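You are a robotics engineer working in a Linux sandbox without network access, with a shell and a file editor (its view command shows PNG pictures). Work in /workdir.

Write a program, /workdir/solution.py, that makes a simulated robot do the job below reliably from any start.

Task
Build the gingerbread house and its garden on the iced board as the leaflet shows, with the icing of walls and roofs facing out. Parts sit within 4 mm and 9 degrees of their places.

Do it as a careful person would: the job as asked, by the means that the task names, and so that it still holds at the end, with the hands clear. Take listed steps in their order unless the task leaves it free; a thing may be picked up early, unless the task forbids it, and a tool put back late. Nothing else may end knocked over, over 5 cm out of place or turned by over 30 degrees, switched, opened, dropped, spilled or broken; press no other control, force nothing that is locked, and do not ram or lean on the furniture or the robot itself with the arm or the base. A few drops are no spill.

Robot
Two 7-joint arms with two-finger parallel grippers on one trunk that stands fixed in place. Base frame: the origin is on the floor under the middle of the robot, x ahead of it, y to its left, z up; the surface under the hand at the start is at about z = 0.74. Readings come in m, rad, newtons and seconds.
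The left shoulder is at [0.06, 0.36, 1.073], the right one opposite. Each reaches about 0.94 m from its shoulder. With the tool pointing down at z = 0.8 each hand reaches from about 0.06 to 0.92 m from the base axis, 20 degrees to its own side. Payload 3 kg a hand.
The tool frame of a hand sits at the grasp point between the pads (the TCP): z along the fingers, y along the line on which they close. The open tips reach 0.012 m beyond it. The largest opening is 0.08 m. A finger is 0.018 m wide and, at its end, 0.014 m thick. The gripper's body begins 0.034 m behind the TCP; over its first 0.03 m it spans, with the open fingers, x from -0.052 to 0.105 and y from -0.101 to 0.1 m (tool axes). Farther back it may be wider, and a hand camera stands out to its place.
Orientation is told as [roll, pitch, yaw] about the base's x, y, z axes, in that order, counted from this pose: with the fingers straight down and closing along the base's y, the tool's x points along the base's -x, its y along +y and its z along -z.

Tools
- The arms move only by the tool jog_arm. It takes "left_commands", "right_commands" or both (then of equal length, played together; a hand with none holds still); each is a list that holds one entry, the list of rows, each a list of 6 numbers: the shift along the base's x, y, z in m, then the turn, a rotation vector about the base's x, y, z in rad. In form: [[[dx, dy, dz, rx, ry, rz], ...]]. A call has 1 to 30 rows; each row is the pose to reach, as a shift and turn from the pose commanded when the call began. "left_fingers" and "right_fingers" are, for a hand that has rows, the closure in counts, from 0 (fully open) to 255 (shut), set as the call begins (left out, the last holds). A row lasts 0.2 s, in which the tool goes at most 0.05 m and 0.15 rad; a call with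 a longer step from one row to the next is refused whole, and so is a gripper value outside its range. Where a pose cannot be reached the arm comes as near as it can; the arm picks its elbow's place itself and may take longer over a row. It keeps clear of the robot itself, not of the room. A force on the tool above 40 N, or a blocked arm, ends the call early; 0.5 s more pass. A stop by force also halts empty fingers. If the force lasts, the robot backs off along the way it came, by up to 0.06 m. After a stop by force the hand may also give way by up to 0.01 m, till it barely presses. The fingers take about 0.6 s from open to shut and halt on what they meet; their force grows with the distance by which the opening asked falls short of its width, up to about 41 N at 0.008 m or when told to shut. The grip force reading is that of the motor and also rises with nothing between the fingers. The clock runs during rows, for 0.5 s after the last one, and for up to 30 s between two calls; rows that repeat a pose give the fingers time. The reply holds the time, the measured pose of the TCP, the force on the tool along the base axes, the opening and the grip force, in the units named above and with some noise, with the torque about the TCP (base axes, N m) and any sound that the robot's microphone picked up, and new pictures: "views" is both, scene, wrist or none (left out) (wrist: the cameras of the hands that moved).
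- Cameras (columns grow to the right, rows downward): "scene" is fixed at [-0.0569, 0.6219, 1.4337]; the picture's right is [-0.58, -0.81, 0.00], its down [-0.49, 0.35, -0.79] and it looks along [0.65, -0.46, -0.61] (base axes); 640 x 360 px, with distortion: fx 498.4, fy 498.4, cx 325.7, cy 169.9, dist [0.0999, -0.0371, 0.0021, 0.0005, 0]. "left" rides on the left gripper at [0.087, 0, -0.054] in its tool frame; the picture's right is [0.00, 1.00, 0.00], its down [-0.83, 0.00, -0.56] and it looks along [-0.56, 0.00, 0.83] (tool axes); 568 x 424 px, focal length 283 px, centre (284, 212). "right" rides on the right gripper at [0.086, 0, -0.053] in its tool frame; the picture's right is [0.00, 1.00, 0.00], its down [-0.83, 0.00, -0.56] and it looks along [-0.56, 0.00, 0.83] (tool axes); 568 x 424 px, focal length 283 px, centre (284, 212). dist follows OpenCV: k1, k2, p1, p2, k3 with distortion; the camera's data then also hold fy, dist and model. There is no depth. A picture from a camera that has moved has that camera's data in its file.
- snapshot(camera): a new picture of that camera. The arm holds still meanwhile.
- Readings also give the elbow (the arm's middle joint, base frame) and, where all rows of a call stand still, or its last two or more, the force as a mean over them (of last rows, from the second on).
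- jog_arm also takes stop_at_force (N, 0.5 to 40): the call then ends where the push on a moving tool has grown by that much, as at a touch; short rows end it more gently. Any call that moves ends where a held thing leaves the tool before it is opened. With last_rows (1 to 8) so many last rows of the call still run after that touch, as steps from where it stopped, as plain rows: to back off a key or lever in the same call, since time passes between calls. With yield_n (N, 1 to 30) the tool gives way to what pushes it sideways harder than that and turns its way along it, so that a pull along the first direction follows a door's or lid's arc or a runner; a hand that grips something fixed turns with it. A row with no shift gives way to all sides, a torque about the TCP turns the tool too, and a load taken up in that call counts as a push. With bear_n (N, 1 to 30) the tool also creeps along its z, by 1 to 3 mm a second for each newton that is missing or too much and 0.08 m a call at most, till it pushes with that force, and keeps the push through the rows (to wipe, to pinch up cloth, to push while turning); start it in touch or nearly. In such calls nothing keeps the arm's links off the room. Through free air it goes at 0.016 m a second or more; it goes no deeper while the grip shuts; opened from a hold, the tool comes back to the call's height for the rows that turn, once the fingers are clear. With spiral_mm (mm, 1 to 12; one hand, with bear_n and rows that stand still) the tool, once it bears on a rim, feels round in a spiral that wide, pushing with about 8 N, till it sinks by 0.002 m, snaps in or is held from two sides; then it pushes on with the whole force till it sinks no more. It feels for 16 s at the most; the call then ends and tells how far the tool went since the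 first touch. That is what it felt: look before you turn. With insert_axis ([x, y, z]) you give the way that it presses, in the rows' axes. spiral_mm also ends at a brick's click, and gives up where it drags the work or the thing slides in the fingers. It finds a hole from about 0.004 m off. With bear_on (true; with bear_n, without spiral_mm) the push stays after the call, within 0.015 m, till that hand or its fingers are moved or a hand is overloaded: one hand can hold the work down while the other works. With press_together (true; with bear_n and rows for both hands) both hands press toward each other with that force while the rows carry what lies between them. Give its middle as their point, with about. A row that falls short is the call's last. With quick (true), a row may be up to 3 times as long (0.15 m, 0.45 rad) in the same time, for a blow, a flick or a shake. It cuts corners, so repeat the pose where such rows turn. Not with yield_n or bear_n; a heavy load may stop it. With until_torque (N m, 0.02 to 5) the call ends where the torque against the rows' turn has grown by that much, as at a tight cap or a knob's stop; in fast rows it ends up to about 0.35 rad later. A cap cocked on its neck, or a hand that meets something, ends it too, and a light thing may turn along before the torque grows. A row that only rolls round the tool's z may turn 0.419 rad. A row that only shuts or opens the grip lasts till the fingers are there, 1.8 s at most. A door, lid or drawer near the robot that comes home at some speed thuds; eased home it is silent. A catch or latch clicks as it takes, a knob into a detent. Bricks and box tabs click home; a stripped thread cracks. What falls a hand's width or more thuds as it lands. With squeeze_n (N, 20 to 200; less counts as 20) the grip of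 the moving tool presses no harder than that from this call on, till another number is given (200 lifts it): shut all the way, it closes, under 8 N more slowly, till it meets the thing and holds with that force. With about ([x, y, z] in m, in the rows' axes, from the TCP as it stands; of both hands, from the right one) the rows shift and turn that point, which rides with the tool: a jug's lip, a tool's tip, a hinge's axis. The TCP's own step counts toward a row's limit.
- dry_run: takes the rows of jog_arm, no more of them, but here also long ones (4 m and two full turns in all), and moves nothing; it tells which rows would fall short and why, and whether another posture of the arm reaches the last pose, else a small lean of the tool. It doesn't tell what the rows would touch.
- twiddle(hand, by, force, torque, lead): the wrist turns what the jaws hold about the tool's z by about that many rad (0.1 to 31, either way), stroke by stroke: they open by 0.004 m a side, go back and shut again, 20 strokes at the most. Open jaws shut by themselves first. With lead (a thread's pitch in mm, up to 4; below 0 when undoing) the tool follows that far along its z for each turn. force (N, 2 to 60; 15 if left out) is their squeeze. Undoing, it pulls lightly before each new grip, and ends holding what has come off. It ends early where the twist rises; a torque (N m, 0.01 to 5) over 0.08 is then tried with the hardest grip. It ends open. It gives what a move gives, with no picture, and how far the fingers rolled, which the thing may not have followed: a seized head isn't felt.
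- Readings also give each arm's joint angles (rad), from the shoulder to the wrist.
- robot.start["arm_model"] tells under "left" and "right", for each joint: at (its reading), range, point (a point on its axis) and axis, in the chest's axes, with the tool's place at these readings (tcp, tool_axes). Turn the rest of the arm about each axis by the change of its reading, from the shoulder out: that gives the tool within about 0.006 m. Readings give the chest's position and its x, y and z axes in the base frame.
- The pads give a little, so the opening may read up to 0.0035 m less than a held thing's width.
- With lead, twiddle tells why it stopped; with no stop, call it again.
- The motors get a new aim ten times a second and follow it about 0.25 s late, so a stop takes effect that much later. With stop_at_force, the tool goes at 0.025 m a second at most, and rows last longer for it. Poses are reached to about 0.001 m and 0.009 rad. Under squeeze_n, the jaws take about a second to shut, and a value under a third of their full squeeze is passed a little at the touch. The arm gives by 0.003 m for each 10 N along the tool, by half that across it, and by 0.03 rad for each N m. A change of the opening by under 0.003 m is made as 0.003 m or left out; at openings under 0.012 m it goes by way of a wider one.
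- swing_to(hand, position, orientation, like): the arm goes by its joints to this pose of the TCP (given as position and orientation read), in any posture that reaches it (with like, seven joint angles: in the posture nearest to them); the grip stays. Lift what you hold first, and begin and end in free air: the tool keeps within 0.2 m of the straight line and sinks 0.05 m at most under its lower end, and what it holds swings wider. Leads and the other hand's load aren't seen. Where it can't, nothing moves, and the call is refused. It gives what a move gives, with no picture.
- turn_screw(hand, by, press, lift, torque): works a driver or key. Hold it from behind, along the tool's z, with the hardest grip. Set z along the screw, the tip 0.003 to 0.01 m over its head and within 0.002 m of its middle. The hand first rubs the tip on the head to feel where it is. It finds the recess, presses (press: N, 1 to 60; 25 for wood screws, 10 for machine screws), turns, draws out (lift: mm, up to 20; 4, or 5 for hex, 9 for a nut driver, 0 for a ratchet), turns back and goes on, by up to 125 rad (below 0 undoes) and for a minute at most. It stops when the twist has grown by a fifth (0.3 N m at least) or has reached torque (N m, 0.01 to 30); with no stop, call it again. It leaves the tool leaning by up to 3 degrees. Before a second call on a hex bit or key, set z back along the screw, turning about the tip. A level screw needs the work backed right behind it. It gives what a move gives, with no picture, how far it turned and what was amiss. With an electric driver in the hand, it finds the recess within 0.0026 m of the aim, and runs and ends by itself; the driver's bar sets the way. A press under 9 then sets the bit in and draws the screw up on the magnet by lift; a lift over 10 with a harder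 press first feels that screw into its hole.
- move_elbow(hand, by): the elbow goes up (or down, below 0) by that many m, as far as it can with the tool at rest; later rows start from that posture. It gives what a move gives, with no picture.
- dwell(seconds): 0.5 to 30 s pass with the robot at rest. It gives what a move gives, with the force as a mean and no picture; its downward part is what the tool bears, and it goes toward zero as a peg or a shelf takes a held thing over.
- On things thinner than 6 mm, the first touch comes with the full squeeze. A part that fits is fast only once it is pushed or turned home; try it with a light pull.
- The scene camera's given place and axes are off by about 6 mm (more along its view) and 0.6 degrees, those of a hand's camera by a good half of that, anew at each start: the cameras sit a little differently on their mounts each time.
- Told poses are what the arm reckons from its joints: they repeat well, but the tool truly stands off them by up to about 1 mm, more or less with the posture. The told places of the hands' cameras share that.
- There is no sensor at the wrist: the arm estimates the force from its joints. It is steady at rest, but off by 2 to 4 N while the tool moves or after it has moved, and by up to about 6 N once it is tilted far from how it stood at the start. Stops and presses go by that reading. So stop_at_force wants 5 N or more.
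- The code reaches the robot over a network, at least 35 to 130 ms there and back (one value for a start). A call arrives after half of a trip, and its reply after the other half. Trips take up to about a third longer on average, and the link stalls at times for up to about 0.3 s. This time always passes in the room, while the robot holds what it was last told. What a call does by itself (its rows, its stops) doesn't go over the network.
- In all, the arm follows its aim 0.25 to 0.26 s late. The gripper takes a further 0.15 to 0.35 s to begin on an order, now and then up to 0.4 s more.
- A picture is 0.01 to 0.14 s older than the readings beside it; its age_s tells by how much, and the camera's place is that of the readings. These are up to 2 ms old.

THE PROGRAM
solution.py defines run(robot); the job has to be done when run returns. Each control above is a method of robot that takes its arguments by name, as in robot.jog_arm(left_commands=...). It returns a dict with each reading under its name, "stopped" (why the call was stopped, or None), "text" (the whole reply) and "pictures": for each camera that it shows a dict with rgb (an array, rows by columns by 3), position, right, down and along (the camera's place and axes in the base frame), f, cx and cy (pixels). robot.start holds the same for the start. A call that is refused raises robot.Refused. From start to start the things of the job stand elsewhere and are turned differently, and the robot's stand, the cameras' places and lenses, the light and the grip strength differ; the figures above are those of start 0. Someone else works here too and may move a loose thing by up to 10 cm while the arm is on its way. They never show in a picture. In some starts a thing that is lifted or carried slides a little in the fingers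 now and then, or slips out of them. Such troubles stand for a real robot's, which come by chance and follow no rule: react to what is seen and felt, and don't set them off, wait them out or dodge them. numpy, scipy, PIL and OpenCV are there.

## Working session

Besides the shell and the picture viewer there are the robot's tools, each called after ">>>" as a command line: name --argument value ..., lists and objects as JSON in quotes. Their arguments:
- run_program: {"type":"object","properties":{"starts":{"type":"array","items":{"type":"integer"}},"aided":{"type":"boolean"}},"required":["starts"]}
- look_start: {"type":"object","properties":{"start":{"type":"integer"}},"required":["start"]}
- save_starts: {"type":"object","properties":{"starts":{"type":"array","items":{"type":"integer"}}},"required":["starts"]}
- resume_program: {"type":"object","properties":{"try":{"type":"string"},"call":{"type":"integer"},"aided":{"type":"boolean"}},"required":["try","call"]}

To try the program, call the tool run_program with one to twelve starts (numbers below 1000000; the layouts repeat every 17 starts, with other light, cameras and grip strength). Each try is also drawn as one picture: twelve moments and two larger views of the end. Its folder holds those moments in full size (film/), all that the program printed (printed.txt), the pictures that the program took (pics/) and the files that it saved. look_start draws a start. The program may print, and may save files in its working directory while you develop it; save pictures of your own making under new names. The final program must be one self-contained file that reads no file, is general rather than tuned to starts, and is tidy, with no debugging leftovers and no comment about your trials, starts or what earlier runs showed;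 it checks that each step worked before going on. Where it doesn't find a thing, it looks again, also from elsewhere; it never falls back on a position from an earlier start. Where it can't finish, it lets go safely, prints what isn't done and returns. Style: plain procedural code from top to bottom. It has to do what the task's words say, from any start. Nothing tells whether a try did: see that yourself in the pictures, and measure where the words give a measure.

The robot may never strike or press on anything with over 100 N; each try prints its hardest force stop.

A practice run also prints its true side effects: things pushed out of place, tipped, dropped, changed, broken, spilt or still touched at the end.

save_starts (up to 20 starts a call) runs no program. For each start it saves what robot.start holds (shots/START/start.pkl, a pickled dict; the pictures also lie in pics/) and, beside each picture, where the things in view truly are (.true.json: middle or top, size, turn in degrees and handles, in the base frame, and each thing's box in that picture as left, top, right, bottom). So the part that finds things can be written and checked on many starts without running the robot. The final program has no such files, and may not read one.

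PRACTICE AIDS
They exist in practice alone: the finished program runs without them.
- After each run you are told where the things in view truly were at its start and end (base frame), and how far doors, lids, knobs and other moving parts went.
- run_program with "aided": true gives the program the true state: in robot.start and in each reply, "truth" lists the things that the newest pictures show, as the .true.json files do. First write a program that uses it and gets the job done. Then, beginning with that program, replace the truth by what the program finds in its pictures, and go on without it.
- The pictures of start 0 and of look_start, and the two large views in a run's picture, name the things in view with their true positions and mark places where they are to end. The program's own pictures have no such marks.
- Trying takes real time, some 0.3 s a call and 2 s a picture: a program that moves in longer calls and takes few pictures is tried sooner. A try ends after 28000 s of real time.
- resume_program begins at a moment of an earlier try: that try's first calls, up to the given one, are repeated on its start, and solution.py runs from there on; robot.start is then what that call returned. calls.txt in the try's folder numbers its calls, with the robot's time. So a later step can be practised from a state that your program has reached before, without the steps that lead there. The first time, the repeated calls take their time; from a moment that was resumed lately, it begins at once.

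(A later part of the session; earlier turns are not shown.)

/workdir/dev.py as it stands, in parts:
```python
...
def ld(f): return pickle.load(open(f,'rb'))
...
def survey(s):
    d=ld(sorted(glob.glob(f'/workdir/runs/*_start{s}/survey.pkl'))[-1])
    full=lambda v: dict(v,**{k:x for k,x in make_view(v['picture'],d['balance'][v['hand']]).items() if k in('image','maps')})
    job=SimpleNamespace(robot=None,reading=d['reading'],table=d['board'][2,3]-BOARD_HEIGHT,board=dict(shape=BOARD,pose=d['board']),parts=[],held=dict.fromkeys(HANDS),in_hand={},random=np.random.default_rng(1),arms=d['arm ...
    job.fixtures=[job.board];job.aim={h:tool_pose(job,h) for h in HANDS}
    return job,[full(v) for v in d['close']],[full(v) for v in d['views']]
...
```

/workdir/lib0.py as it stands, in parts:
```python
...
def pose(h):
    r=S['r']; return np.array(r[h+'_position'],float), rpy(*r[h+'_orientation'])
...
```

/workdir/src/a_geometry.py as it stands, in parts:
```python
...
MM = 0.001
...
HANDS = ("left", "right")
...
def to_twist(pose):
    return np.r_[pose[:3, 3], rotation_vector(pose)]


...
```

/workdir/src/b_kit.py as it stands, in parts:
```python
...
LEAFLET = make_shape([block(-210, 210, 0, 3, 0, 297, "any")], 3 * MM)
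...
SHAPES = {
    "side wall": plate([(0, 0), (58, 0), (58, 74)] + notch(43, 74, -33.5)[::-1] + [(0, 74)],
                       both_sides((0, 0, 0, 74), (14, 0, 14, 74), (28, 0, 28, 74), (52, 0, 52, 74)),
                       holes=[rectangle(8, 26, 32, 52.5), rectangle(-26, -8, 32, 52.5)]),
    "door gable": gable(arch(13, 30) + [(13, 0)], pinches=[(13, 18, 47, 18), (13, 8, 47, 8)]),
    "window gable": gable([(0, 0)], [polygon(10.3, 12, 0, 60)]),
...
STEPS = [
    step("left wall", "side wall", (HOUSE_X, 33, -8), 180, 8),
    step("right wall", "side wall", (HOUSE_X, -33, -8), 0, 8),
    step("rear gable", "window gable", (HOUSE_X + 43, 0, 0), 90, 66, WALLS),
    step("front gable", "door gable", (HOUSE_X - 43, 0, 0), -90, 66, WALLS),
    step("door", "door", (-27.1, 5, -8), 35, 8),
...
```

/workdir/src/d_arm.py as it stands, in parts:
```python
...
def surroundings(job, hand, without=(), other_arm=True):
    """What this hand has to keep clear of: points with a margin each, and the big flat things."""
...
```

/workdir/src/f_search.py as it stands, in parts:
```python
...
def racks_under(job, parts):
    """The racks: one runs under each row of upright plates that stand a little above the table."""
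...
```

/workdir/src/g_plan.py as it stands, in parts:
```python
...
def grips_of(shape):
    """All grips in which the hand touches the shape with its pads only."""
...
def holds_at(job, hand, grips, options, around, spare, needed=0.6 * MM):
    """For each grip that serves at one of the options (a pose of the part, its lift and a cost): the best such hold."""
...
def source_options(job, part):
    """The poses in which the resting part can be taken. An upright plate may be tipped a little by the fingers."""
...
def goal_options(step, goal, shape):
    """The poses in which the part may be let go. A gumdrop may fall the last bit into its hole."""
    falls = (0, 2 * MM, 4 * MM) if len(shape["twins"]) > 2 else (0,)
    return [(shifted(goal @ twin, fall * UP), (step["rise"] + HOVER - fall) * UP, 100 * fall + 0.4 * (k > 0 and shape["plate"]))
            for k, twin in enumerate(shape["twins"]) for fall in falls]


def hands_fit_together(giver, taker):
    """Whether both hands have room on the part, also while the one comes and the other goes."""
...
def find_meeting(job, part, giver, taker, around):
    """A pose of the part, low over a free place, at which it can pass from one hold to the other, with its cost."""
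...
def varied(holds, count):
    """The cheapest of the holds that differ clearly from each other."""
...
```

```bash
cd /workdir && cat src/g_plan.py src/z_main.py dev.py t10.py t8.py tail_survey.py build.py
```

```text
# ---------------------------------------------------------------------------------------------------
# Choosing grips. A grip is the tool's pose in the part's frame; a hold is a hand with a grip.
# ---------------------------------------------------------------------------------------------------

STAND_OFF = 55 * MM               # how far back along the fingers a hand waits and looks before it grips
SPARE = 12 * MM                   # how much wider than the part the fingers open to take it
RELEASE = 7 * MM                  # and to let it go
HOVER = 20 * MM                   # how far a carried part stays above the height from which it goes straight down
PAD = np.stack(np.meshgrid(np.linspace(-8, 8, 7), 0, np.linspace(-9, 9, 7)), -1).reshape(-1, 3) * MM


def tool_frames(closing):
    """The tool's rotations that close along this line, one for each way of coming at it."""
    first = unit(np.cross(closing, (0, 1, 0) if abs(closing[1]) < 0.9 else (1, 0, 0)))
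    for angle in np.arange(0, 360, 15) * DEG:
        z = np.cos(angle) * first + np.sin(angle) * np.cross(closing, first)
        for y in (closing, -closing):
            yield np.c_[np.cross(y, z), y, z]


def face_grips(shape):
    """Grips on a plate's two faces, with their widths and costs."""
    solid = shape["solids"][0]
    for rotation in tool_frames(np.array([0.0, 1.0, 0.0])):
        local = (shape["skin"] - shape["middle"]) @ rotation
        for side in np.arange(-7, 8) * 9 * MM:
            strip = local[np.abs(local[:, 0] - side) < 6 * MM, 2]
            for depth in (2, 7, 13, 20) if len(strip) else ():
                grip = frame(rotation, shape["middle"] + rotation @ (side, 0, strip.min() + depth * MM))
                cover = np.mean(outline_distance(solid, carry(grip, PAD)) < 0)
                if cover > 0.4:
                    yield grip, 6 * MM, 1.2 * (1 - cover) ** 2 + 0.025 * max(13 - depth, 0) + 4 * abs(side)


def pinch_grips(shape):
    """Grips on the shape's pinches, with their widths and costs."""
    for a, b in np.array(shape["pinches"]) * MM:
        on_rim = abs(a[1]) < MM and shape["box"][1, 1] < 4 * MM
        for rotation in tool_frames(unit(b - a)):
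            depths = [(0, 3), (0, -1), (0, -4.5)]
            if on_rim and abs(rotation[1, 2]) > 0.8:
                slant = rotation[1, 0] * np.sign(rotation[1, 2])
                lowest = 10.5 * abs(rotation[1, 2]) + 9 * abs(slant)
                side = -6 * np.sign(slant) * (abs(slant) > 0.1)
                depths.append((side, (2.1 - lowest - side * slant) / abs(rotation[1, 2])))
            for side, depth in depths:
                grip = frame(rotation, (a + b) / 2 + rotation @ (side, 0, depth) * MM)
                lever = np.linalg.norm(np.cross((a + b) / 2 - shape["middle"], rotation[:, 1]))
                yield grip, np.linalg.norm(b - a), 0.8 * on_rim + 0.07 * (3 - depth) + 0.05 * abs(side) + 6 * lever


def grips_of(shape):
    """All grips in which the hand touches the shape with its pads only."""
    if "grips" not in shape:
        own = SimpleNamespace(points=shape["skin"], margins=np.zeros(len(shape["skin"])), table=-1, slabs=())
        options = list(pinch_grips(shape)) + (list(face_grips(shape)) if shape["plate"] else [])
        kept = [(grip, width, cost) for grip, width, cost in options
                if boxes_clearance(own, grip, hand_boxes(width + 2 * MM), MM) > 0.4 * MM
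                and boxes_clearance(own, grip @ shift(z=-12 * MM), hand_boxes(min(width + SPARE, FULL_OPENING)), 2 * MM) > MM]
        shape["grips"] = SimpleNamespace(**dict(zip(("poses", "widths", "costs"), map(np.array, zip(*kept)))))
    return shape["grips"]


def near(around, point, radius):
    keep = np.linalg.norm(around.points - point, axis=1) < radius + around.margins
    keep[0] = True
    return SimpleNamespace(points=around.points[keep], margins=around.margins[keep], table=around.table, slabs=around.slabs)


def stop_clearance(around, tool, width, spare, lift):
    """The hand's clearance where it takes or leaves a part: on its way in and out, and while it lifts the part."""
    wide, shut = hand_boxes(min(width + spare, FULL_OPENING)), hand_boxes(width)
    tests = [(tool, wide)] + [(tool @ shift(z=-back), wide) for back in (12 * MM, 30 * MM, STAND_OFF)]
    tests += [(shifted(tool, lift * share), shut) for share in (0.25, 0.6, 1)]
    least = np.inf
    for pose, boxes in tests:
        least = min(least, boxes_clearance(around, pose, boxes, 8 * MM))
        if least < 0:
            break
    return least


def holds_at(job, hand, grips, options, around, spare, needed=0.6 * MM):
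    """For each grip that serves at one of the options (a pose of the part, its lift and a cost): the best such hold."""
    poses, lifts, costs = map(np.array, zip(*options))
    tools = (poses[:, None] @ grips.poses).reshape(-1, 4, 4)
    option, grip = np.divmod(np.arange(len(tools)), len(grips.poses))
    lowest = tools[:, 2, 3] + (tools[:, 2, :3] @ PALM[:, BOX_CORNERS, [0, 1, 2]].reshape(-1, 3).T).min(1)
    keep = np.flatnonzero((tools[:, 2, 2] < 0.1) & (lowest > job.table) & (tools[:, 2, 3] > job.table + 10 * MM))
    cost = np.full(len(tools), np.inf)
    joints = np.zeros((len(tools), 7))
    if len(keep):
        joints[keep], strain = solve_joints(job.arms[hand], tools[keep])
        cost[keep] = costs[option[keep]] + 0.6 * strain + 0.7 * (1 + tools[keep, 2, 2])
    for moved in (tools @ shift(z=-STAND_OFF), shifted(tools, lifts[option])):
        keep = np.flatnonzero(np.isfinite(cost))
        if len(keep):
            cost[keep] += 0.1 * solve_joints(job.arms[hand], moved[keep], joints[keep])[1]
    around = near(around, poses[0][:3, 3], 0.35)
    balls = link_balls(job.arms[hand], joints)
    holds, tried = {}, np.zeros(len(grips.poses), int)
    for k in np.argsort(cost)[:np.isfinite(cost).sum()]:
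        g = grip[k]
        if (g in holds and (cost[k] + grips.costs[g] > holds[g].cost or tried[g] > 4)):
            continue
        gap = stop_clearance(around, tools[k], grips.widths[g], spare, lifts[option[k]])
        if gap > needed and links_clearance(around, balls[k]) > 5 * MM:
            tried[g] += 1
            total = cost[k] + grips.costs[g] + 1.2 * (1 - gap / (8 * MM)) ** 3
            if g not in holds or total < holds[g].cost:
                holds[g] = SimpleNamespace(hand=hand, index=g, grip=grips.poses[g], width=grips.widths[g], cost=total,
                                           pose=poses[option[k]], lift=lifts[option[k]], option=option[k], gap=gap)
    return holds


def source_options(job, part):
    """The poses in which the resting part can be taken. An upright plate may be tipped a little by the fingers."""
    pose, shape = part["pose"], part["shape"]
    if len(shape["twins"]) > 2 and pose[2, 2] < 0.9:
        pose = pose @ turn(z=np.arctan2(-pose[2, 0], pose[2, 1]))
    rise = max([10 * MM] + [each["rise"] for each in STEPS if each["kind"] == part["kind"]
                            and np.linalg.norm((job.board["pose"] @ each["pose"] - pose)[:2, 3]) < 0.03]) + HOVER
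    if not (shape["plate"] and pose[2, 2] > 0.93):
        return [(pose @ twin, rise * UP, 0) for twin in (shape["twins"] if not shape["plate"] else [np.eye(4)])]
    upright = pose @ turn(x=np.arctan2(-pose[2, 1], pose[2, 2]))
    tipped = [(upright @ turn(x=angle * DEG), 0.1 * abs(angle) + 0.02 * abs(angle * DEG - np.arctan2(pose[2, 1], pose[2, 2])) / DEG)
              for angle in ((0, -5, 5, -9, 9) if rise < 2 * HOVER else (0,))]
    return [(each, rise * each[:3, 2], cost) for each, cost in tipped]


def goal_options(step, goal, shape):
    """The poses in which the part may be let go. A gumdrop may fall the last bit into its hole."""
    falls = (0, 2 * MM, 4 * MM) if len(shape["twins"]) > 2 else (0,)
    return [(shifted(goal @ twin, fall * UP), (step["rise"] + HOVER - fall) * UP, 100 * fall + 0.4 * (k > 0 and shape["plate"]))
            for k, twin in enumerate(shape["twins"]) for fall in falls]


def hands_fit_together(giver, taker):
    """Whether both hands have room on the part, also while the one comes and the other goes."""
    if giver.grip[:3, 2] @ taker.grip[:3, 2] > 0.6:
        return False
    for still, moving in ((giver, taker), (taker, giver)):
        around = gather(-1, hand_points(still.grip, min(still.width + SPARE, FULL_OPENING)))
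        boxes = hand_boxes(min(moving.width + SPARE, FULL_OPENING))
        if any(boxes_clearance(around, moving.grip @ shift(z=-back), boxes, 5 * MM) < 3 * MM for back in (0, 0.02, STAND_OFF)):
            return False
    return True


def find_meeting(job, part, giver, taker, around):
    """A pose of the part, low over a free place, at which it can pass from one hold to the other, with its cost."""
    if not hands_fit_together(giver, taker):
        return None
    shape, count = part["shape"], 6000
    poses = np.tile(np.eye(4), (count, 1, 1))
    poses[:, :3, :3] = Rotation.from_quat(job.random.normal(size=(count, 4))).as_matrix()
    spots = carry(job.board["pose"], job.random.uniform((-0.11, -0.32, 0.04), (0, 0.32, 0.24), (count, 3)))
    poses = shifted(poses, spots) @ shift(*-shape["middle"])
    fingers = {hold.hand: (poses @ hold.grip)[:, :3, 2] for hold in (giver, taker)}
    keep = (np.maximum(fingers["left"][:, 2], fingers["right"][:, 2]) < 0.25) & (fingers["left"][:, 1] < fingers["right"][:, 1])
    poses, spots = poses[keep], spots[keep]
    standing = around.points[around.points[:, 2] > job.table + BOARD_HEIGHT + 4 * MM][::20]
    crowd = np.exp(-np.sum((spots[:, None, :2] - standing[:, :2]) ** 2, 2) / 0.07 ** 2).max(1, initial=0)
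    cost, balls = 4 * (spots[:, 2] - job.table) + crowd, {}
    for hold in (giver, taker) if len(poses) else ():
        joints, strain = solve_joints(job.arms[hold.hand], poses @ hold.grip)
        cost += strain + 0.3 * (1 + fingers[hold.hand][keep, 2])
        cost += 0.3 * solve_joints(job.arms[hold.hand], poses @ hold.grip @ shift(z=-STAND_OFF), joints)[1]
        balls[hold.hand] = link_balls(job.arms[hold.hand], joints)
    for k in np.argsort(cost)[:min(np.isfinite(cost).sum(), 60)]:
        gaps = [boxes_clearance(around, poses[k], shape["box"][None])]
        for hold, other in ((giver, taker), (taker, giver)):
            tool = poses[k] @ hold.grip
            arm = gather(job.table, [(balls[other.hand][k], LINK_RADIUS + 20 * MM)])
            for zone in (around, arm):
                gaps += [boxes_clearance(zone, tool @ shift(z=-back), hand_boxes(FULL_OPENING)) for back in (0, STAND_OFF)]
                gaps.append(links_clearance(zone, balls[hold.hand][k]))
        if min(gaps) > 20 * MM:
            return SimpleNamespace(taker=taker, pose=poses[k], cost=cost[k])
    return None


def varied(holds, count):
    """The cheapest of the holds that differ clearly from each other."""
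    kept = []
    for hold in sorted(holds, key=lambda each: each.cost):
        if len(kept) < count and not any(other.hand == hold.hand and np.abs(other.grip - hold.grip)[:3, :3].max() < 0.3
                                         and np.abs(other.grip - hold.grip)[:3, 3].max() < 14 * MM for other in kept):
            kept.append(hold)
    return kept


def find_plans(job, part, step, goal, holding=None):
    """Ways to bring the part to its goal, best first. Each is a first hold, and the last hold or a meeting of the hands."""
    shape, grips = part["shape"], grips_of(part["shape"])
    around = surroundings(job, "left", [part], other_arm=False)
    goals = goal_options(step, goal, shape)
    if holding:
        own = SimpleNamespace(poses=holding.grip[None], widths=np.array([holding.width]), costs=np.zeros(1))
        for end in holds_at(job, holding.hand, own, goals, around, RELEASE, -0.5 * MM).values():
            yield SimpleNamespace(first=holding, last=end, meeting=None)
        starts = [holding]
    ends = {hand: holds_at(job, hand, grips, goals, around, RELEASE) for hand in HANDS}
    if not holding:
        starts = [hold for hand in HANDS for hold in holds_at(job, hand, grips, source_options(job, part), around, SPARE).values()]
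        direct = [(start.cost + ends[start.hand][start.index].cost - 0.5 * grips.costs[start.index], k)
                  for k, start in enumerate(starts) if start.index in ends[start.hand]]
        for _, k in sorted(direct)[:6]:
            yield SimpleNamespace(first=starts[k], last=ends[starts[k].hand][starts[k].index], meeting=None)
    starts = varied(starts, 40)
    ends = varied([hold for hand in HANDS for hold in ends[hand].values()], 60)
    pairs = sorted(((a, b) for a in starts for b in ends if a.hand != b.hand), key=lambda pair: pair[0].cost + pair[1].cost)
    for giver, taker in pairs[:600]:
        meeting = find_meeting(job, part, giver, taker, around)
        if meeting:
            yield SimpleNamespace(first=giver, last=None, meeting=meeting)
    for hand in HANDS:
        givers, takers = [[hold for hold in holds if hold.hand == hand][:8] for holds in (starts, ends)]
        between = [SimpleNamespace(hand=OTHER[hand], grip=grip, width=width, cost=cost)
                   for grip, width, cost in zip(grips.poses, grips.widths, grips.costs)]
        for middle in varied(between, 150) if givers and takers else ():
            if any(hands_fit_together(giver, middle) for giver in givers) and any(
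                    find_meeting(job, part, middle, taker, around) for taker in takers):
                for giver in givers:
                    meeting = find_meeting(job, part, giver, middle, around)
                    if meeting:
                        yield SimpleNamespace(first=giver, last=None, meeting=meeting)
                        break


def new_job(robot):
    start = robot.start
    job = SimpleNamespace(robot=robot, reading=start, table=0.74, board=None, fixtures=[], parts=[],
                          held=dict.fromkeys(HANDS), in_hand={}, random=np.random.default_rng(1),
                          arms={hand: read_arm(start, hand) for hand in HANDS},
                          mount=dict.fromkeys(HANDS, np.eye(4)), balance=dict.fromkeys(HANDS, (1, 1, 1)))
    job.aim = {hand: tool_pose(job, hand) for hand in HANDS}
    job.lens = {hand: inverse(job.aim[hand]) @ make_view(start["pictures"][hand])["told"] for hand in HANDS}
    return job
import glob,pickle,time,json
for f in sorted(glob.glob('/workdir/src/*.py')): exec(compile(open(f).read(),f,'exec'))
np.set_printoptions(suppress=True,linewidth=170,precision=3)
def mk(pic,bal=np.ones(3),M=np.eye(4)): return with_known(make_view(pic,bal,M),[])
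def ld(f): return pickle.load(open(f,'rb'))
def truthpose(t):
    n=t['name'].replace('gingerbread ','');c=np.array(t['centre']);y=t['yaw']*DEG
    if n=='roof': return n,shift(c[0],c[1],0.743)@turn(z=y+90*DEG)@turn(x=-90*DEG)@shift(z=-0.031)
    if n=='gumdrop': return 'red gumdrop',shift(c[0],c[1],0.74)
    return n,shift(c[0],c[1],t['foot_top_z'][0])@turn(z=y)
def overlay(v,items,k=3,crop=None,creases=False,pad=25):
    im=cv2.resize(np.clip(v['image'],0,255).astype(np.uint8),None,fx=k,fy=k,interpolation=cv2.INTER_CUBIC);al=[]
    for sh,T in items:
        e=visible_edges(sh,T,v,creases);px=project(v,carry(T,e['rows'][:,:3]));al.append(px)
        for p,o in zip(px,e['outline']): cv2.circle(im,tuple(np.round((p+0.5)*k-0.5).astype(int)),0 if k<3 else 1,(0,255,255) if o else (255,255,0),-1)
    if crop and sum(map(len,al)):
        al=np.vstack(al);a=np.maximum(al.min(0)-pad,0).astype(int)*k;b=(al.max(0)+pad).astype(int)*k;im=im[a[1]:b[1],a[0]:b[0]]
    return im[::-1,::-1]
def sheet(ims,name,W=1700):
    rows=[];cur=[];w=0
    for im in ims:
        if cur and w+im.shape[1]>W: rows.append(cur);cur=[];w=0
        cur.append(im);w+=im.shape[1]
    rows.append(cur);out=np.zeros((sum(max(i.shape[0] for i in r) for r in rows),max(sum(i.shape[1] for i in r) for r in rows),3),np.uint8);y=0
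    for r in rows:
        x=0
        for im in r: out[y:y+im.shape[0],x:x+im.shape[1]]=im;x+=im.shape[1]
        y+=max(i.shape[0] for i in r)
    cv2.imwrite(f'/workdir/pics/{name}.png',out[...,::-1])
ML=from_twist(np.array([2.1,-1.8,3.9,-1.4,1.2,-0.6])/1000);MR=from_twist(np.array([1.1,-4.9,6.4,-3.7,2.4,1.3])/1000)
def v9(n,h):
    d=ld(f'runs/009_start59/{n}.pkl');return mk(d['pic'],[1/1.06,1,1/.965] if h=='l' else [1,1,1],ML if h=='l' else MR),d
def tool(r,h): return frame(Rotation.from_euler('xyz',r[h+'_orientation']).as_matrix()@np.diag([-1.,1,-1]),r[h+'_position'])
def truths(s):
    out=[]
    for f in glob.glob(f'/workdir/shots/{s%17}/pics/*.true.json'):
        for t in json.load(open(f))['things']:
            if not any(t['name']==o['name'] and t['centre']==o['centre'] for o in out): out.append(t)
    return out
def survey(s):
    d=ld(sorted(glob.glob(f'/workdir/runs/*_start{s}/survey.pkl'))[-1])
    full=lambda v: dict(v,**{k:x for k,x in make_view(v['picture'],d['balance'][v['hand']]).items() if k in('image','maps')})
    job=SimpleNamespace(robot=None,reading=d['reading'],table=d['board'][2,3]-BOARD_HEIGHT,board=dict(shape=BOARD,pose=d['board']),parts=[],held=dict.fromkeys(HANDS),in_hand={},random=np.random.default_rng(1),arms=d['arms'],mount=d['mount'],balance=d['balance'],lens=d['lens'])
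    job.fixtures=[job.board];job.aim={h:tool_pose(job,h) for h in HANDS}
    return job,[full(v) for v in d['close']],[full(v) for v in d['views']]
def img(v,k=1): return cv2.resize(np.clip(v['image'],0,255).astype(np.uint8)[::-1,::-1],None,fx=k,fy=k,interpolation=cv2.INTER_AREA)
exec(open('dev.py').read())
import sys
def desc(h,base=None):
    T=h.pose@h.grip if base is None else base@h.grip
    return f"{h.hand[0]} w{h.width*1000:.0f} p{(h.grip[:3,3]*1000).round().astype(int)} z{T[:3,2].round(2)} c{h.cost:.1f}"+(f" g{h.gap*1000:.1f} o{h.option}" if hasattr(h,'gap') else '')
for s in map(int,sys.argv[1:]):
    job,c,v=survey(s);F=ld(f'found{s}.pkl');job.fixtures.append(dict(shape=LEAFLET,pose=F[-1][1],margin=3*MM))
    job.parts=[dict(kind=k,shape=SHAPES[k],pose=T) for k,T in F[:-1]];job.fixtures+=racks_under(job,job.parts)
    for st in STEPS:
        goal=job.board['pose']@st['pose'];t0=time.time()
        part=min([p for p in job.parts if p['kind']==st['kind'] and 'done' not in p],key=lambda p:np.linalg.norm((p['pose']-goal)[:3,3]-(0,np.sign(st['pose'][1,3]),0)))
        P=next(find_plans(job,part,st,goal),None)
        print(s,st['name'][:14],len(grips_of(part['shape']).poses),f'{time.time()-t0:.0f}s',P and (desc(P.first)+' > '+(desc(P.last)[-40:] if P.last else 'MEET '+desc(P.meeting.taker,P.meeting.pose)+str(carry(inverse(job.board['pose']),P.meeting.pose[:3,3])))))
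        part['pose']=goal;part['done']=1
exec(open('dev.py').read())
import sys
KINDS=list(SHAPES)+['side wall','roof','fence','red gumdrop','yellow gumdrop']
_s=search
def search(job,shape,*a):
    r=_s(job,shape,*a);k=[k for k in SHAPES if SHAPES[k] is shape][0]
    job.sure[k]=job.sure.get(k,[])+[round(float(r.sureness),2) if r else 0]
    return r
for s in map(int,[a for a in sys.argv[1:] if a!='-v']):
    job,c,v=survey(s);job.sure={};t0=time.time()
    job.leaflet=dict(shape=LEAFLET,pose=None)
    P,q=find_leaflet(job,c+[v[0],v[5]]);job.leaflet['pose']=P;job.fixtures.append(job.leaflet)
    print(s,'leaflet',to_twist(inverse(job.board['pose'])@P@inverse(LEAFLET_LEAN))[[0,1,5]],q,time.time()-t0)
    job.parts=[dict(kind=k,shape=SHAPES[k],pose=None) for k in KINDS]
    for need in (SURE,LIKELY):
        job.fixtures=job.fixtures[:2]+racks_under(job,job.parts)
        search_missing(job,v+[c[0],c[5],c[3],c[8]],job.board['pose'][:3,3]+(0.03,0,0),np.array([.3,.68,.1]),need)
    tr=[truthpose(t) for t in truths(s)];out=[]
    for p in job.parts:
        if p['pose'] is None: out.append(p['kind']+' MISSING');continue
        m=carry(p['pose'],p['shape']['middle'])
        c_=[(np.linalg.norm(carry(T,p['shape']['middle'])-m),T) for n,T in tr if n==p['kind']]
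        if 'gum' in p['kind']: out+=[f"{p['kind']} tilt {np.degrees(np.arccos(p['pose'][2,2])):.0f}"]*int(p['pose'][2,2]<.995);continue
        if not c_: out.append(p['kind']+' no truth');continue
        d,T=min(c_,key=lambda x:x[0]);a=np.degrees(gap_between(T,p['pose'])[1])
        if p['kind'] in('roof','chimney'): a=min(a,abs(180-a))
        if d>0.003 or a>3: out.append(f"{p['kind']} {d*1000:.1f}mm {a:.0f}deg")
    print('  ',out,{k[:7]:x for k,x in job.sure.items() if min(x)<.65},round(time.time()-t0))
    job.fixtures+=racks_under(job,job.parts)
    pickle.dump([(p['kind'],p['pose']) for p in job.parts]+[('leaflet',P)],open(f'found{s}.pkl','wb'))
import pickle,time
def slim(v): return {k:x for k,x in v.items() if k not in('image','maps')}
def run(robot):
    job=new_job(robot)
    t0=time.process_time()
    close=find_board(job)
    print('board',(to_twist(job.board['pose'])*1000).round(1).tolist())
    table=job.table;job.table+=UNSEEN_HEIGHT;views=[]
    for hand in HANDS:
        s=SIDE[hand]
        for ahead,out,heading,dip,distance in ((0.04,0.33,0,45,0.38),(-0.08,0.36,0,80,0.33),(0.05,0.38,75,48,0.35),(0.17,0.33,10,80,0.3),(0.07,0.33,-75,48,0.36)):
            v=look_at(job,hand,np.array([job.board['pose'][0,3]+ahead,job.board['pose'][1,3]+s*out,table+0.02]),s*heading*DEG,dip*DEG,distance)
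            views.append(v)
        park(job,hand)
    job.table=table
    pickle.dump(dict(close=[slim(v) for v in close],views=[slim(v) for v in views if v],board=job.board['pose'],mount=job.mount,balance=job.balance,lens=job.lens,arms=job.arms,reading={k:v for k,v in job.reading.items() if k!='pictures'}),open('survey.pkl','wb'))
import glob,sys
s=''.join(open(f).read().rstrip('\n')+'\n\n\n' for f in sorted(glob.glob('/workdir/src/*.py'))).rstrip('\n')+'\n'
for t in sys.argv[1:]: s+='\n\n'+open(t).read()
compile(s,'solution.py','exec');open('/workdir/solution.py','w').write(s);print(len(s.splitlines()),'lines')
```

```bash
cd /workdir; ls runs | tail -30; ls start0/pics
```

```text
002_start1
003_start0
004_start0
005_start0
006_start0
006_start17
006_start2
006_start34
006_start5
006_start51
007_start5
008_start0
008_start22
008_start36
008_start44
008_start59
009_start59
010_start0
011_start9
012_start0
012_start14
012_start3
012_start7
000_left.json
000_left.png
000_right.json
000_right.png
000_scene.json
000_scene.png
```

View /workdir/start0/pics/000_scene.png

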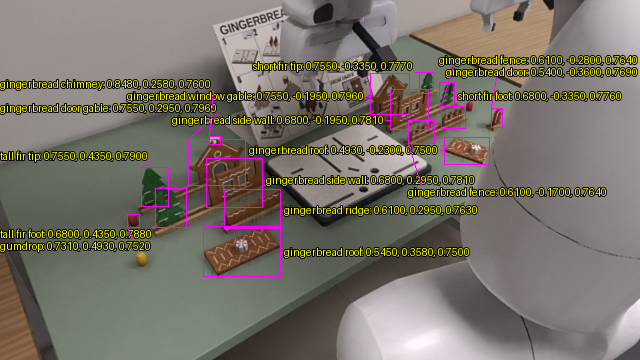

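```bash
cd /workdir && ls runs/012_start0 runs/012_start0/pics | head -60; ls pics | head -80; cat start0/pics/000_scene.json | head -40; ls shots/0 shots/0/pics
```

```text
runs/012_start0:
calls.txt
film
film.png
pics
printed.txt
solution.py
survey.pkl

runs/012_start0/pics:
000_left.json
000_left.png
000_right.json
000_right.png
000_scene.json
000_scene.png
003_left.json
003_left.png
007_left.json
007_left.png
010_left.json
010_left.png
014_left.json
014_left.png
017_left.json
017_left.png
024_right.json
024_right.png
027_right.json
027_right.png
031_right.json
031_right.png
034_right.json
034_right.png
038_right.json
038_right.png
045_left.json
045_left.png
049_left.json
049_left.png
053_left.json
053_left.png
056_left.json
056_left.png
062_left.json
062_left.png
068_right.json
068_right.png
072_right.json
072_right.png
076_right.json
076_right.png
079_right.json
079_right.png
084_right.json
084_right.png
a.png
b.png
c.png
leaf.png
sheet0.png
sheet1.png
{"position": [-0.0569, 0.6219, 1.4337], "right": [-0.5829, -0.8125, 0.0], "down": [-0.494, 0.3544, -0.794], "along": [0.6452, -0.4628, -0.6079], "f": 498.4, "cx": 325.7, "cy": 169.9, "fy": 498.4, "dist": [0.0999, -0.0371, 0.0021, 0.0005, 0], "model": "radial", "age_s": 0.106}shots/0:
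pics
start.pkl

shots/0/pics:
000_left.json
000_left.png
000_left.true.json
000_right.json
000_right.png
000_right.true.json
000_scene.json
000_scene.png
000_scene.true.json
```

View /workdir/pics/leaf.png

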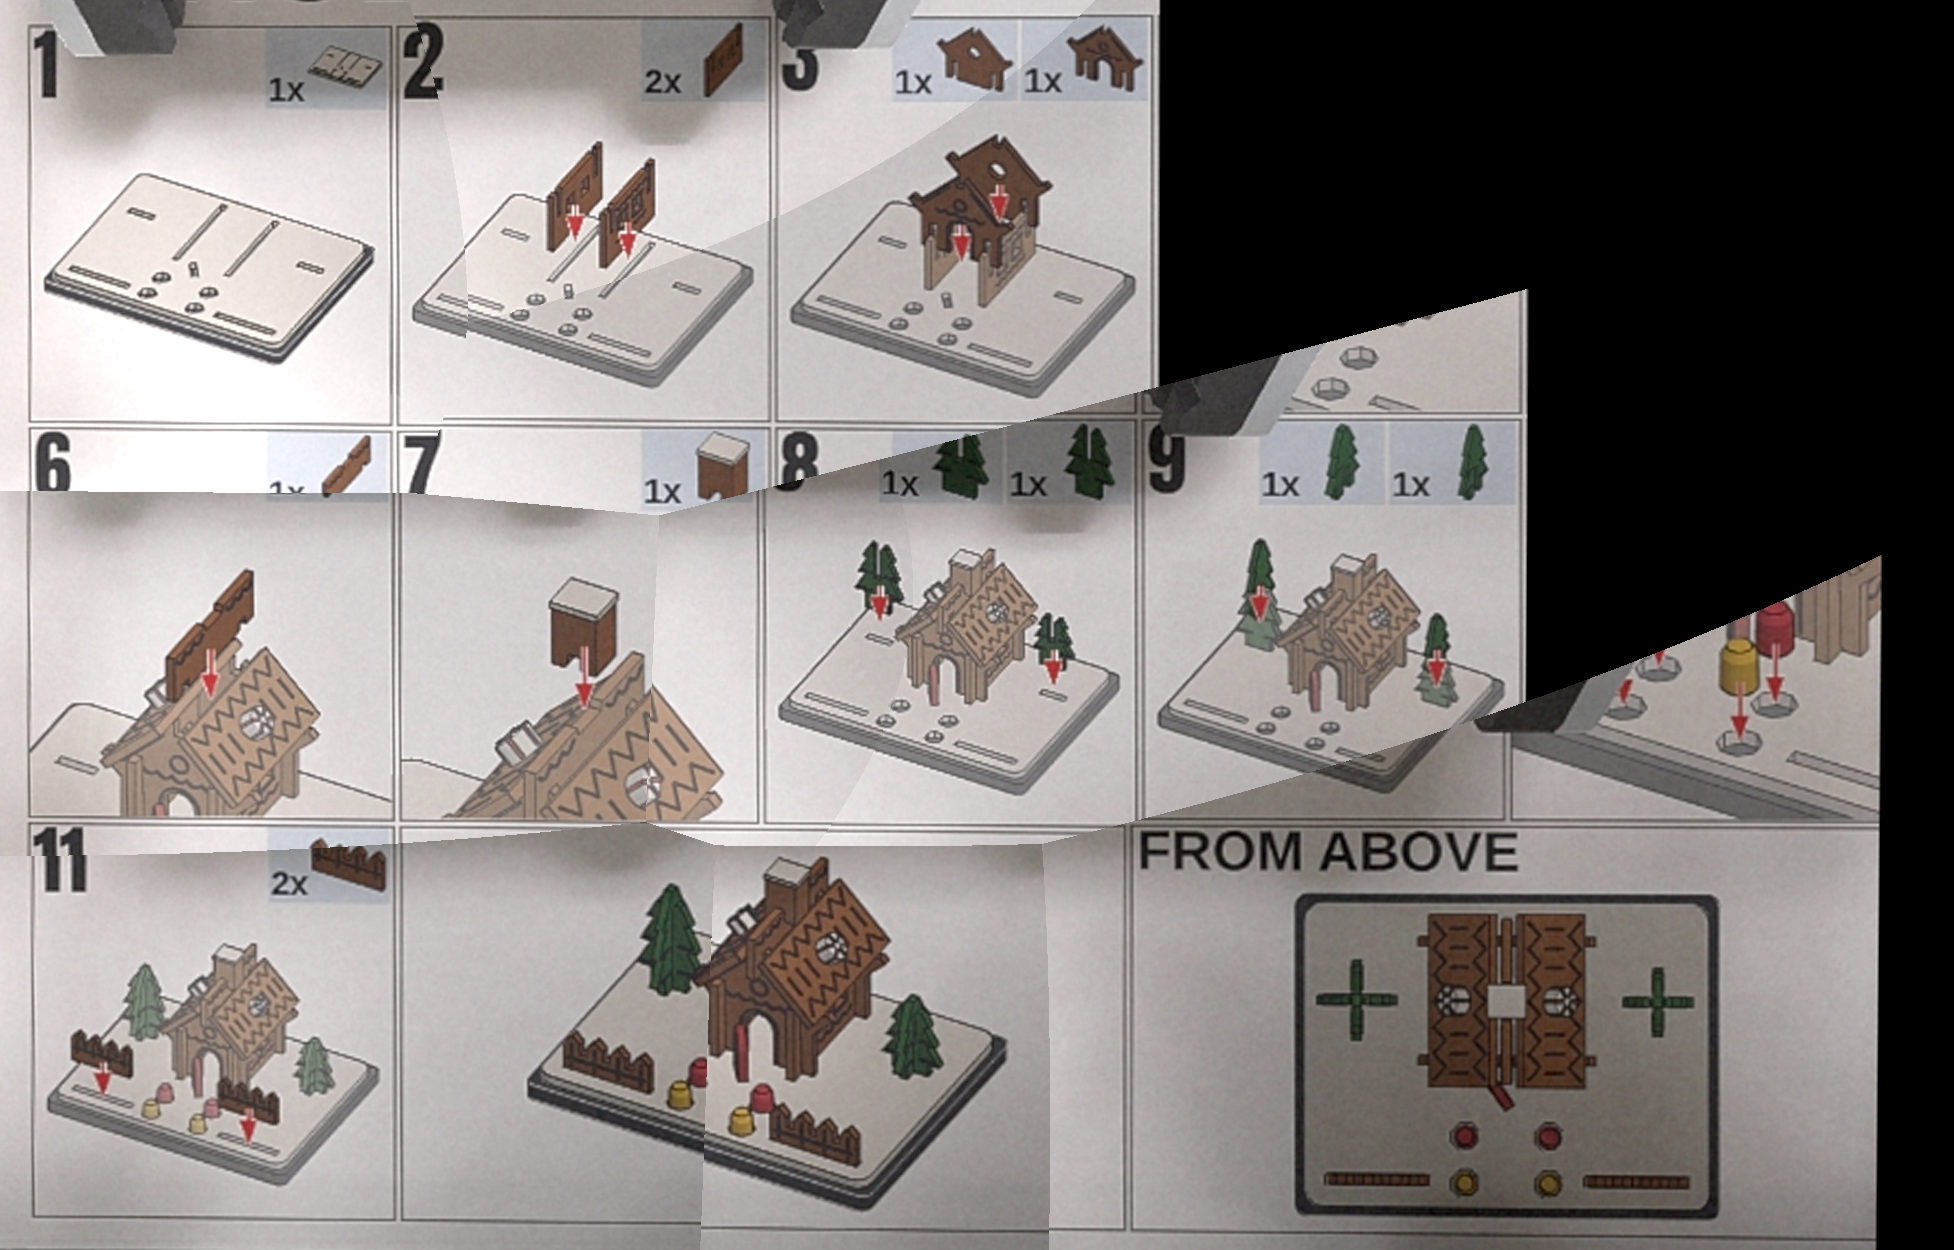

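```bash
cd /workdir && cat shots/9/pics/000_scene.true.json | python -c "
import json,sys
d=json.load(sys.stdin)
print({k:v for k,v in d.items() if k!='things'})
for t in d['things'][:3]: print(t)
"; cat runs/012_start0/printed.txt; head -20 runs/012_start0/calls.txt
```

```text
{'time_s': 0.0}
{'name': 'gingerbread side wall', 'centre': [0.78, 0.445, 0.781], 'size': [0.116, 0.007, 0.074], 'yaw': -90.0, 'tilt': 0, 'foot_top_z': [0.744, 0.818], 'box': [237, 188, 269, 238]}
{'name': 'gingerbread side wall', 'centre': [0.78, -0.045, 0.781], 'size': [0.116, 0.007, 0.074], 'yaw': -90.0, 'tilt': 0, 'foot_top_z': [0.744, 0.818], 'box': [325, 107, 340, 141]}
{'name': 'gingerbread door gable', 'centre': [0.855, 0.445, 0.796], 'size': [0.127, 0.007, 0.103], 'yaw': -90.0, 'tilt': 0, 'foot_top_z': [0.744, 0.847], 'box': [211, 183, 244, 227]}
board [618.4, 50.3, 760.9, -1.1, -0.4, 3.0]
1 1.9 s dry_run
2 3.7 s jog_arm
3 4.5 s jog_arm
4 4.9 s dry_run
5 7.1 s jog_arm
6 7.9 s jog_arm
7 8.3 s dry_run
8 10.6 s jog_arm
9 11.3 s jog_arm
10 11.8 s dry_run
11 13.9 s jog_arm
12 14.8 s jog_arm
13 15.2 s dry_run
14 18.6 s jog_arm
15 19.4 s jog_arm
16 19.5 s dry_run
17 22.7 s jog_arm
18 23.2 s dry_run
19 25.8 s jog_arm
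20 26.6 s jog_arm
```

```bash
cd /workdir && export OMP_NUM_THREADS=1 OPENBLAS_NUM_THREADS=1 && cat >> dev.py <<'EOF'
def scene(s,upto=0):
    job,c,v=survey(s);F=ld(f'found{s}.pkl');job.fixtures.append(dict(shape=LEAFLET,pose=F[-1][1],margin=3*MM))
    job.parts=[dict(kind=k,shape=SHAPES[k],pose=T) for k,T in F[:-1]];job.fixtures+=racks_under(job,job.parts)
    for i,st in enumerate(STEPS):
        goal=job.board['pose']@st['pose']
        part=min([p for p in job.parts if p['kind']==st['kind'] and 'done' not in p],key=lambda p:np.linalg.norm((p['pose']-goal)[:3,3]-(0,np.sign(st['pose'][1,3]),0)))
        if i==upto: return job,part,st,goal
        part['pose']=goal;part['done']=1
def desc(h,base=None):
    T=h.pose@h.grip if base is None else base@h.grip
    return f"{h.hand[0]} w{h.width*1000:.0f} p{(h.grip[:3,3]*1000).round().astype(int)} z{T[:3,2].round(2)} x{T[:3,0].round(1)} c{h.cost:.1f}"+(f" g{h.gap*1000:.1f} o{h.option}" if hasattr(h,'gap') else '')
EOF
cat > t11.py <<'EOF'
exec(open('dev.py').read())
job,part,st,goal=scene(9,2)
shape=part['shape'];grips=grips_of(shape);print(len(grips.poses),to_twist(part['pose']))
around=surroundings(job,'left',[part],other_arm=False)
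so=source_options(job,part);print([(o[1],o[2]) for o in so])
for h in HANDS:
    a=holds_at(job,h,grips,so,around,SPARE);b=holds_at(job,h,grips,goal_options(st,goal,shape),around,RELEASE)
    print(h,len(a),len(b))
    for x in varied(a.values(),6): print('  S',desc(x))
    for x in varied(b.values(),6): print('  E',desc(x))
EOF
python t11.py
```

```text
1632 [ 0.854 -0.045  0.743 -0.01   0.006 -1.572]
[(array([0.  , 0.  , 0.03]), np.float64(0.012322390401185278)), (array([0.003, 0.   , 0.03 ]), np.float64(0.5876776095988148)), (array([-0.003,  0.   ,  0.03 ]), np.float64(0.6123223904011853)), (array([0.005, 0.   , 0.03 ]), np.float64(1.0676776095988147)), (array([-0.005,  0.   ,  0.03 ]), np.float64(1.0923223904011854))]
left 0 232
  E l w6 p[ 0  0 83] z[-0.  0. -1.] x[0. 1. 0.] c0.0 g8.0 o0
  E l w6 p[ 7  0 79] z[-0.   -0.26 -0.97] x[-0.  -1.   0.3] c0.0 g8.0 o0
  E l w6 p[15  0 72] z[-0.   -0.26 -0.97] x[ 0.   1.  -0.3] c0.1 g7.2 o0
  E l w6 p[-15   0  72] z[ 0.    0.26 -0.97] x[0.  1.  0.3] c0.1 g7.2 o0
  E l w6 p[-10   0  84] z[-0.   -0.26 -0.97] x[-0.  -1.   0.3] c0.1 g8.0 o0
  E l w6 p[-2  0 84] z[-0.   -0.5  -0.87] x[ 0.   0.9 -0.5] c0.2 g8.0 o0
right 98 0
  S r w6 p[14  0 77] z[ 0.14  0.5  -0.86] x[-0.1  0.9  0.5] c1.4 g8.0 o4
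  S r w6 p[34  0 57] z[ 0.14  0.5  -0.86] x[-0.1  0.9  0.5] c1.5 g8.0 o4
  S r w6 p[-2  0 84] z[ 0.14  0.5  -0.86] x[-0.1  0.9  0.5] c1.5 g8.0 o4
  S r w6 p[52  0 51] z[ 0.08  0.5  -0.86] x[-0.   0.9  0.5] c1.7 g8.0 o2
  S r w6 p[20  0 59] z[ 0.11  0.71 -0.7 ] x[-0.1  0.7  0.7] c1.7 g8.0 o4
  S r w6 p[33  0 73] z[ 0.08  0.5  -0.86] x[-0.   0.9  0.5] c1.9 g8.0 o2
```

```bash
cd /workdir && export OMP_NUM_THREADS=1 OPENBLAS_NUM_THREADS=1 && cat > t11.py <<'EOF'
exec(open('dev.py').read())
job,part,st,goal=scene(9,2)
shape=part['shape'];grips=grips_of(shape)
around=surroundings(job,'left',[part],other_arm=False)
so=source_options(job,part)
a=holds_at(job,'right',grips,so,around,SPARE);b=holds_at(job,'left',grips,goal_options(st,goal,shape),around,RELEASE)
A=varied(a.values(),40);B=varied(b.values(),60);print(len(A),len(B))
t0=time.time();ok=[(x,y) for x in A for y in B if hands_fit_together(x,y)];print(len(ok),time.time()-t0)
for x,y in sorted(ok,key=lambda p:p[0].cost+p[1].cost)[:10]:
    t0=time.time();m=find_meeting(job,part,x,y,around);print(desc(x),'|',desc(y),m and m.cost,time.time()-t0)
EOF
python t11.py
```

```text
10 30
0 0.07478117942810059
```

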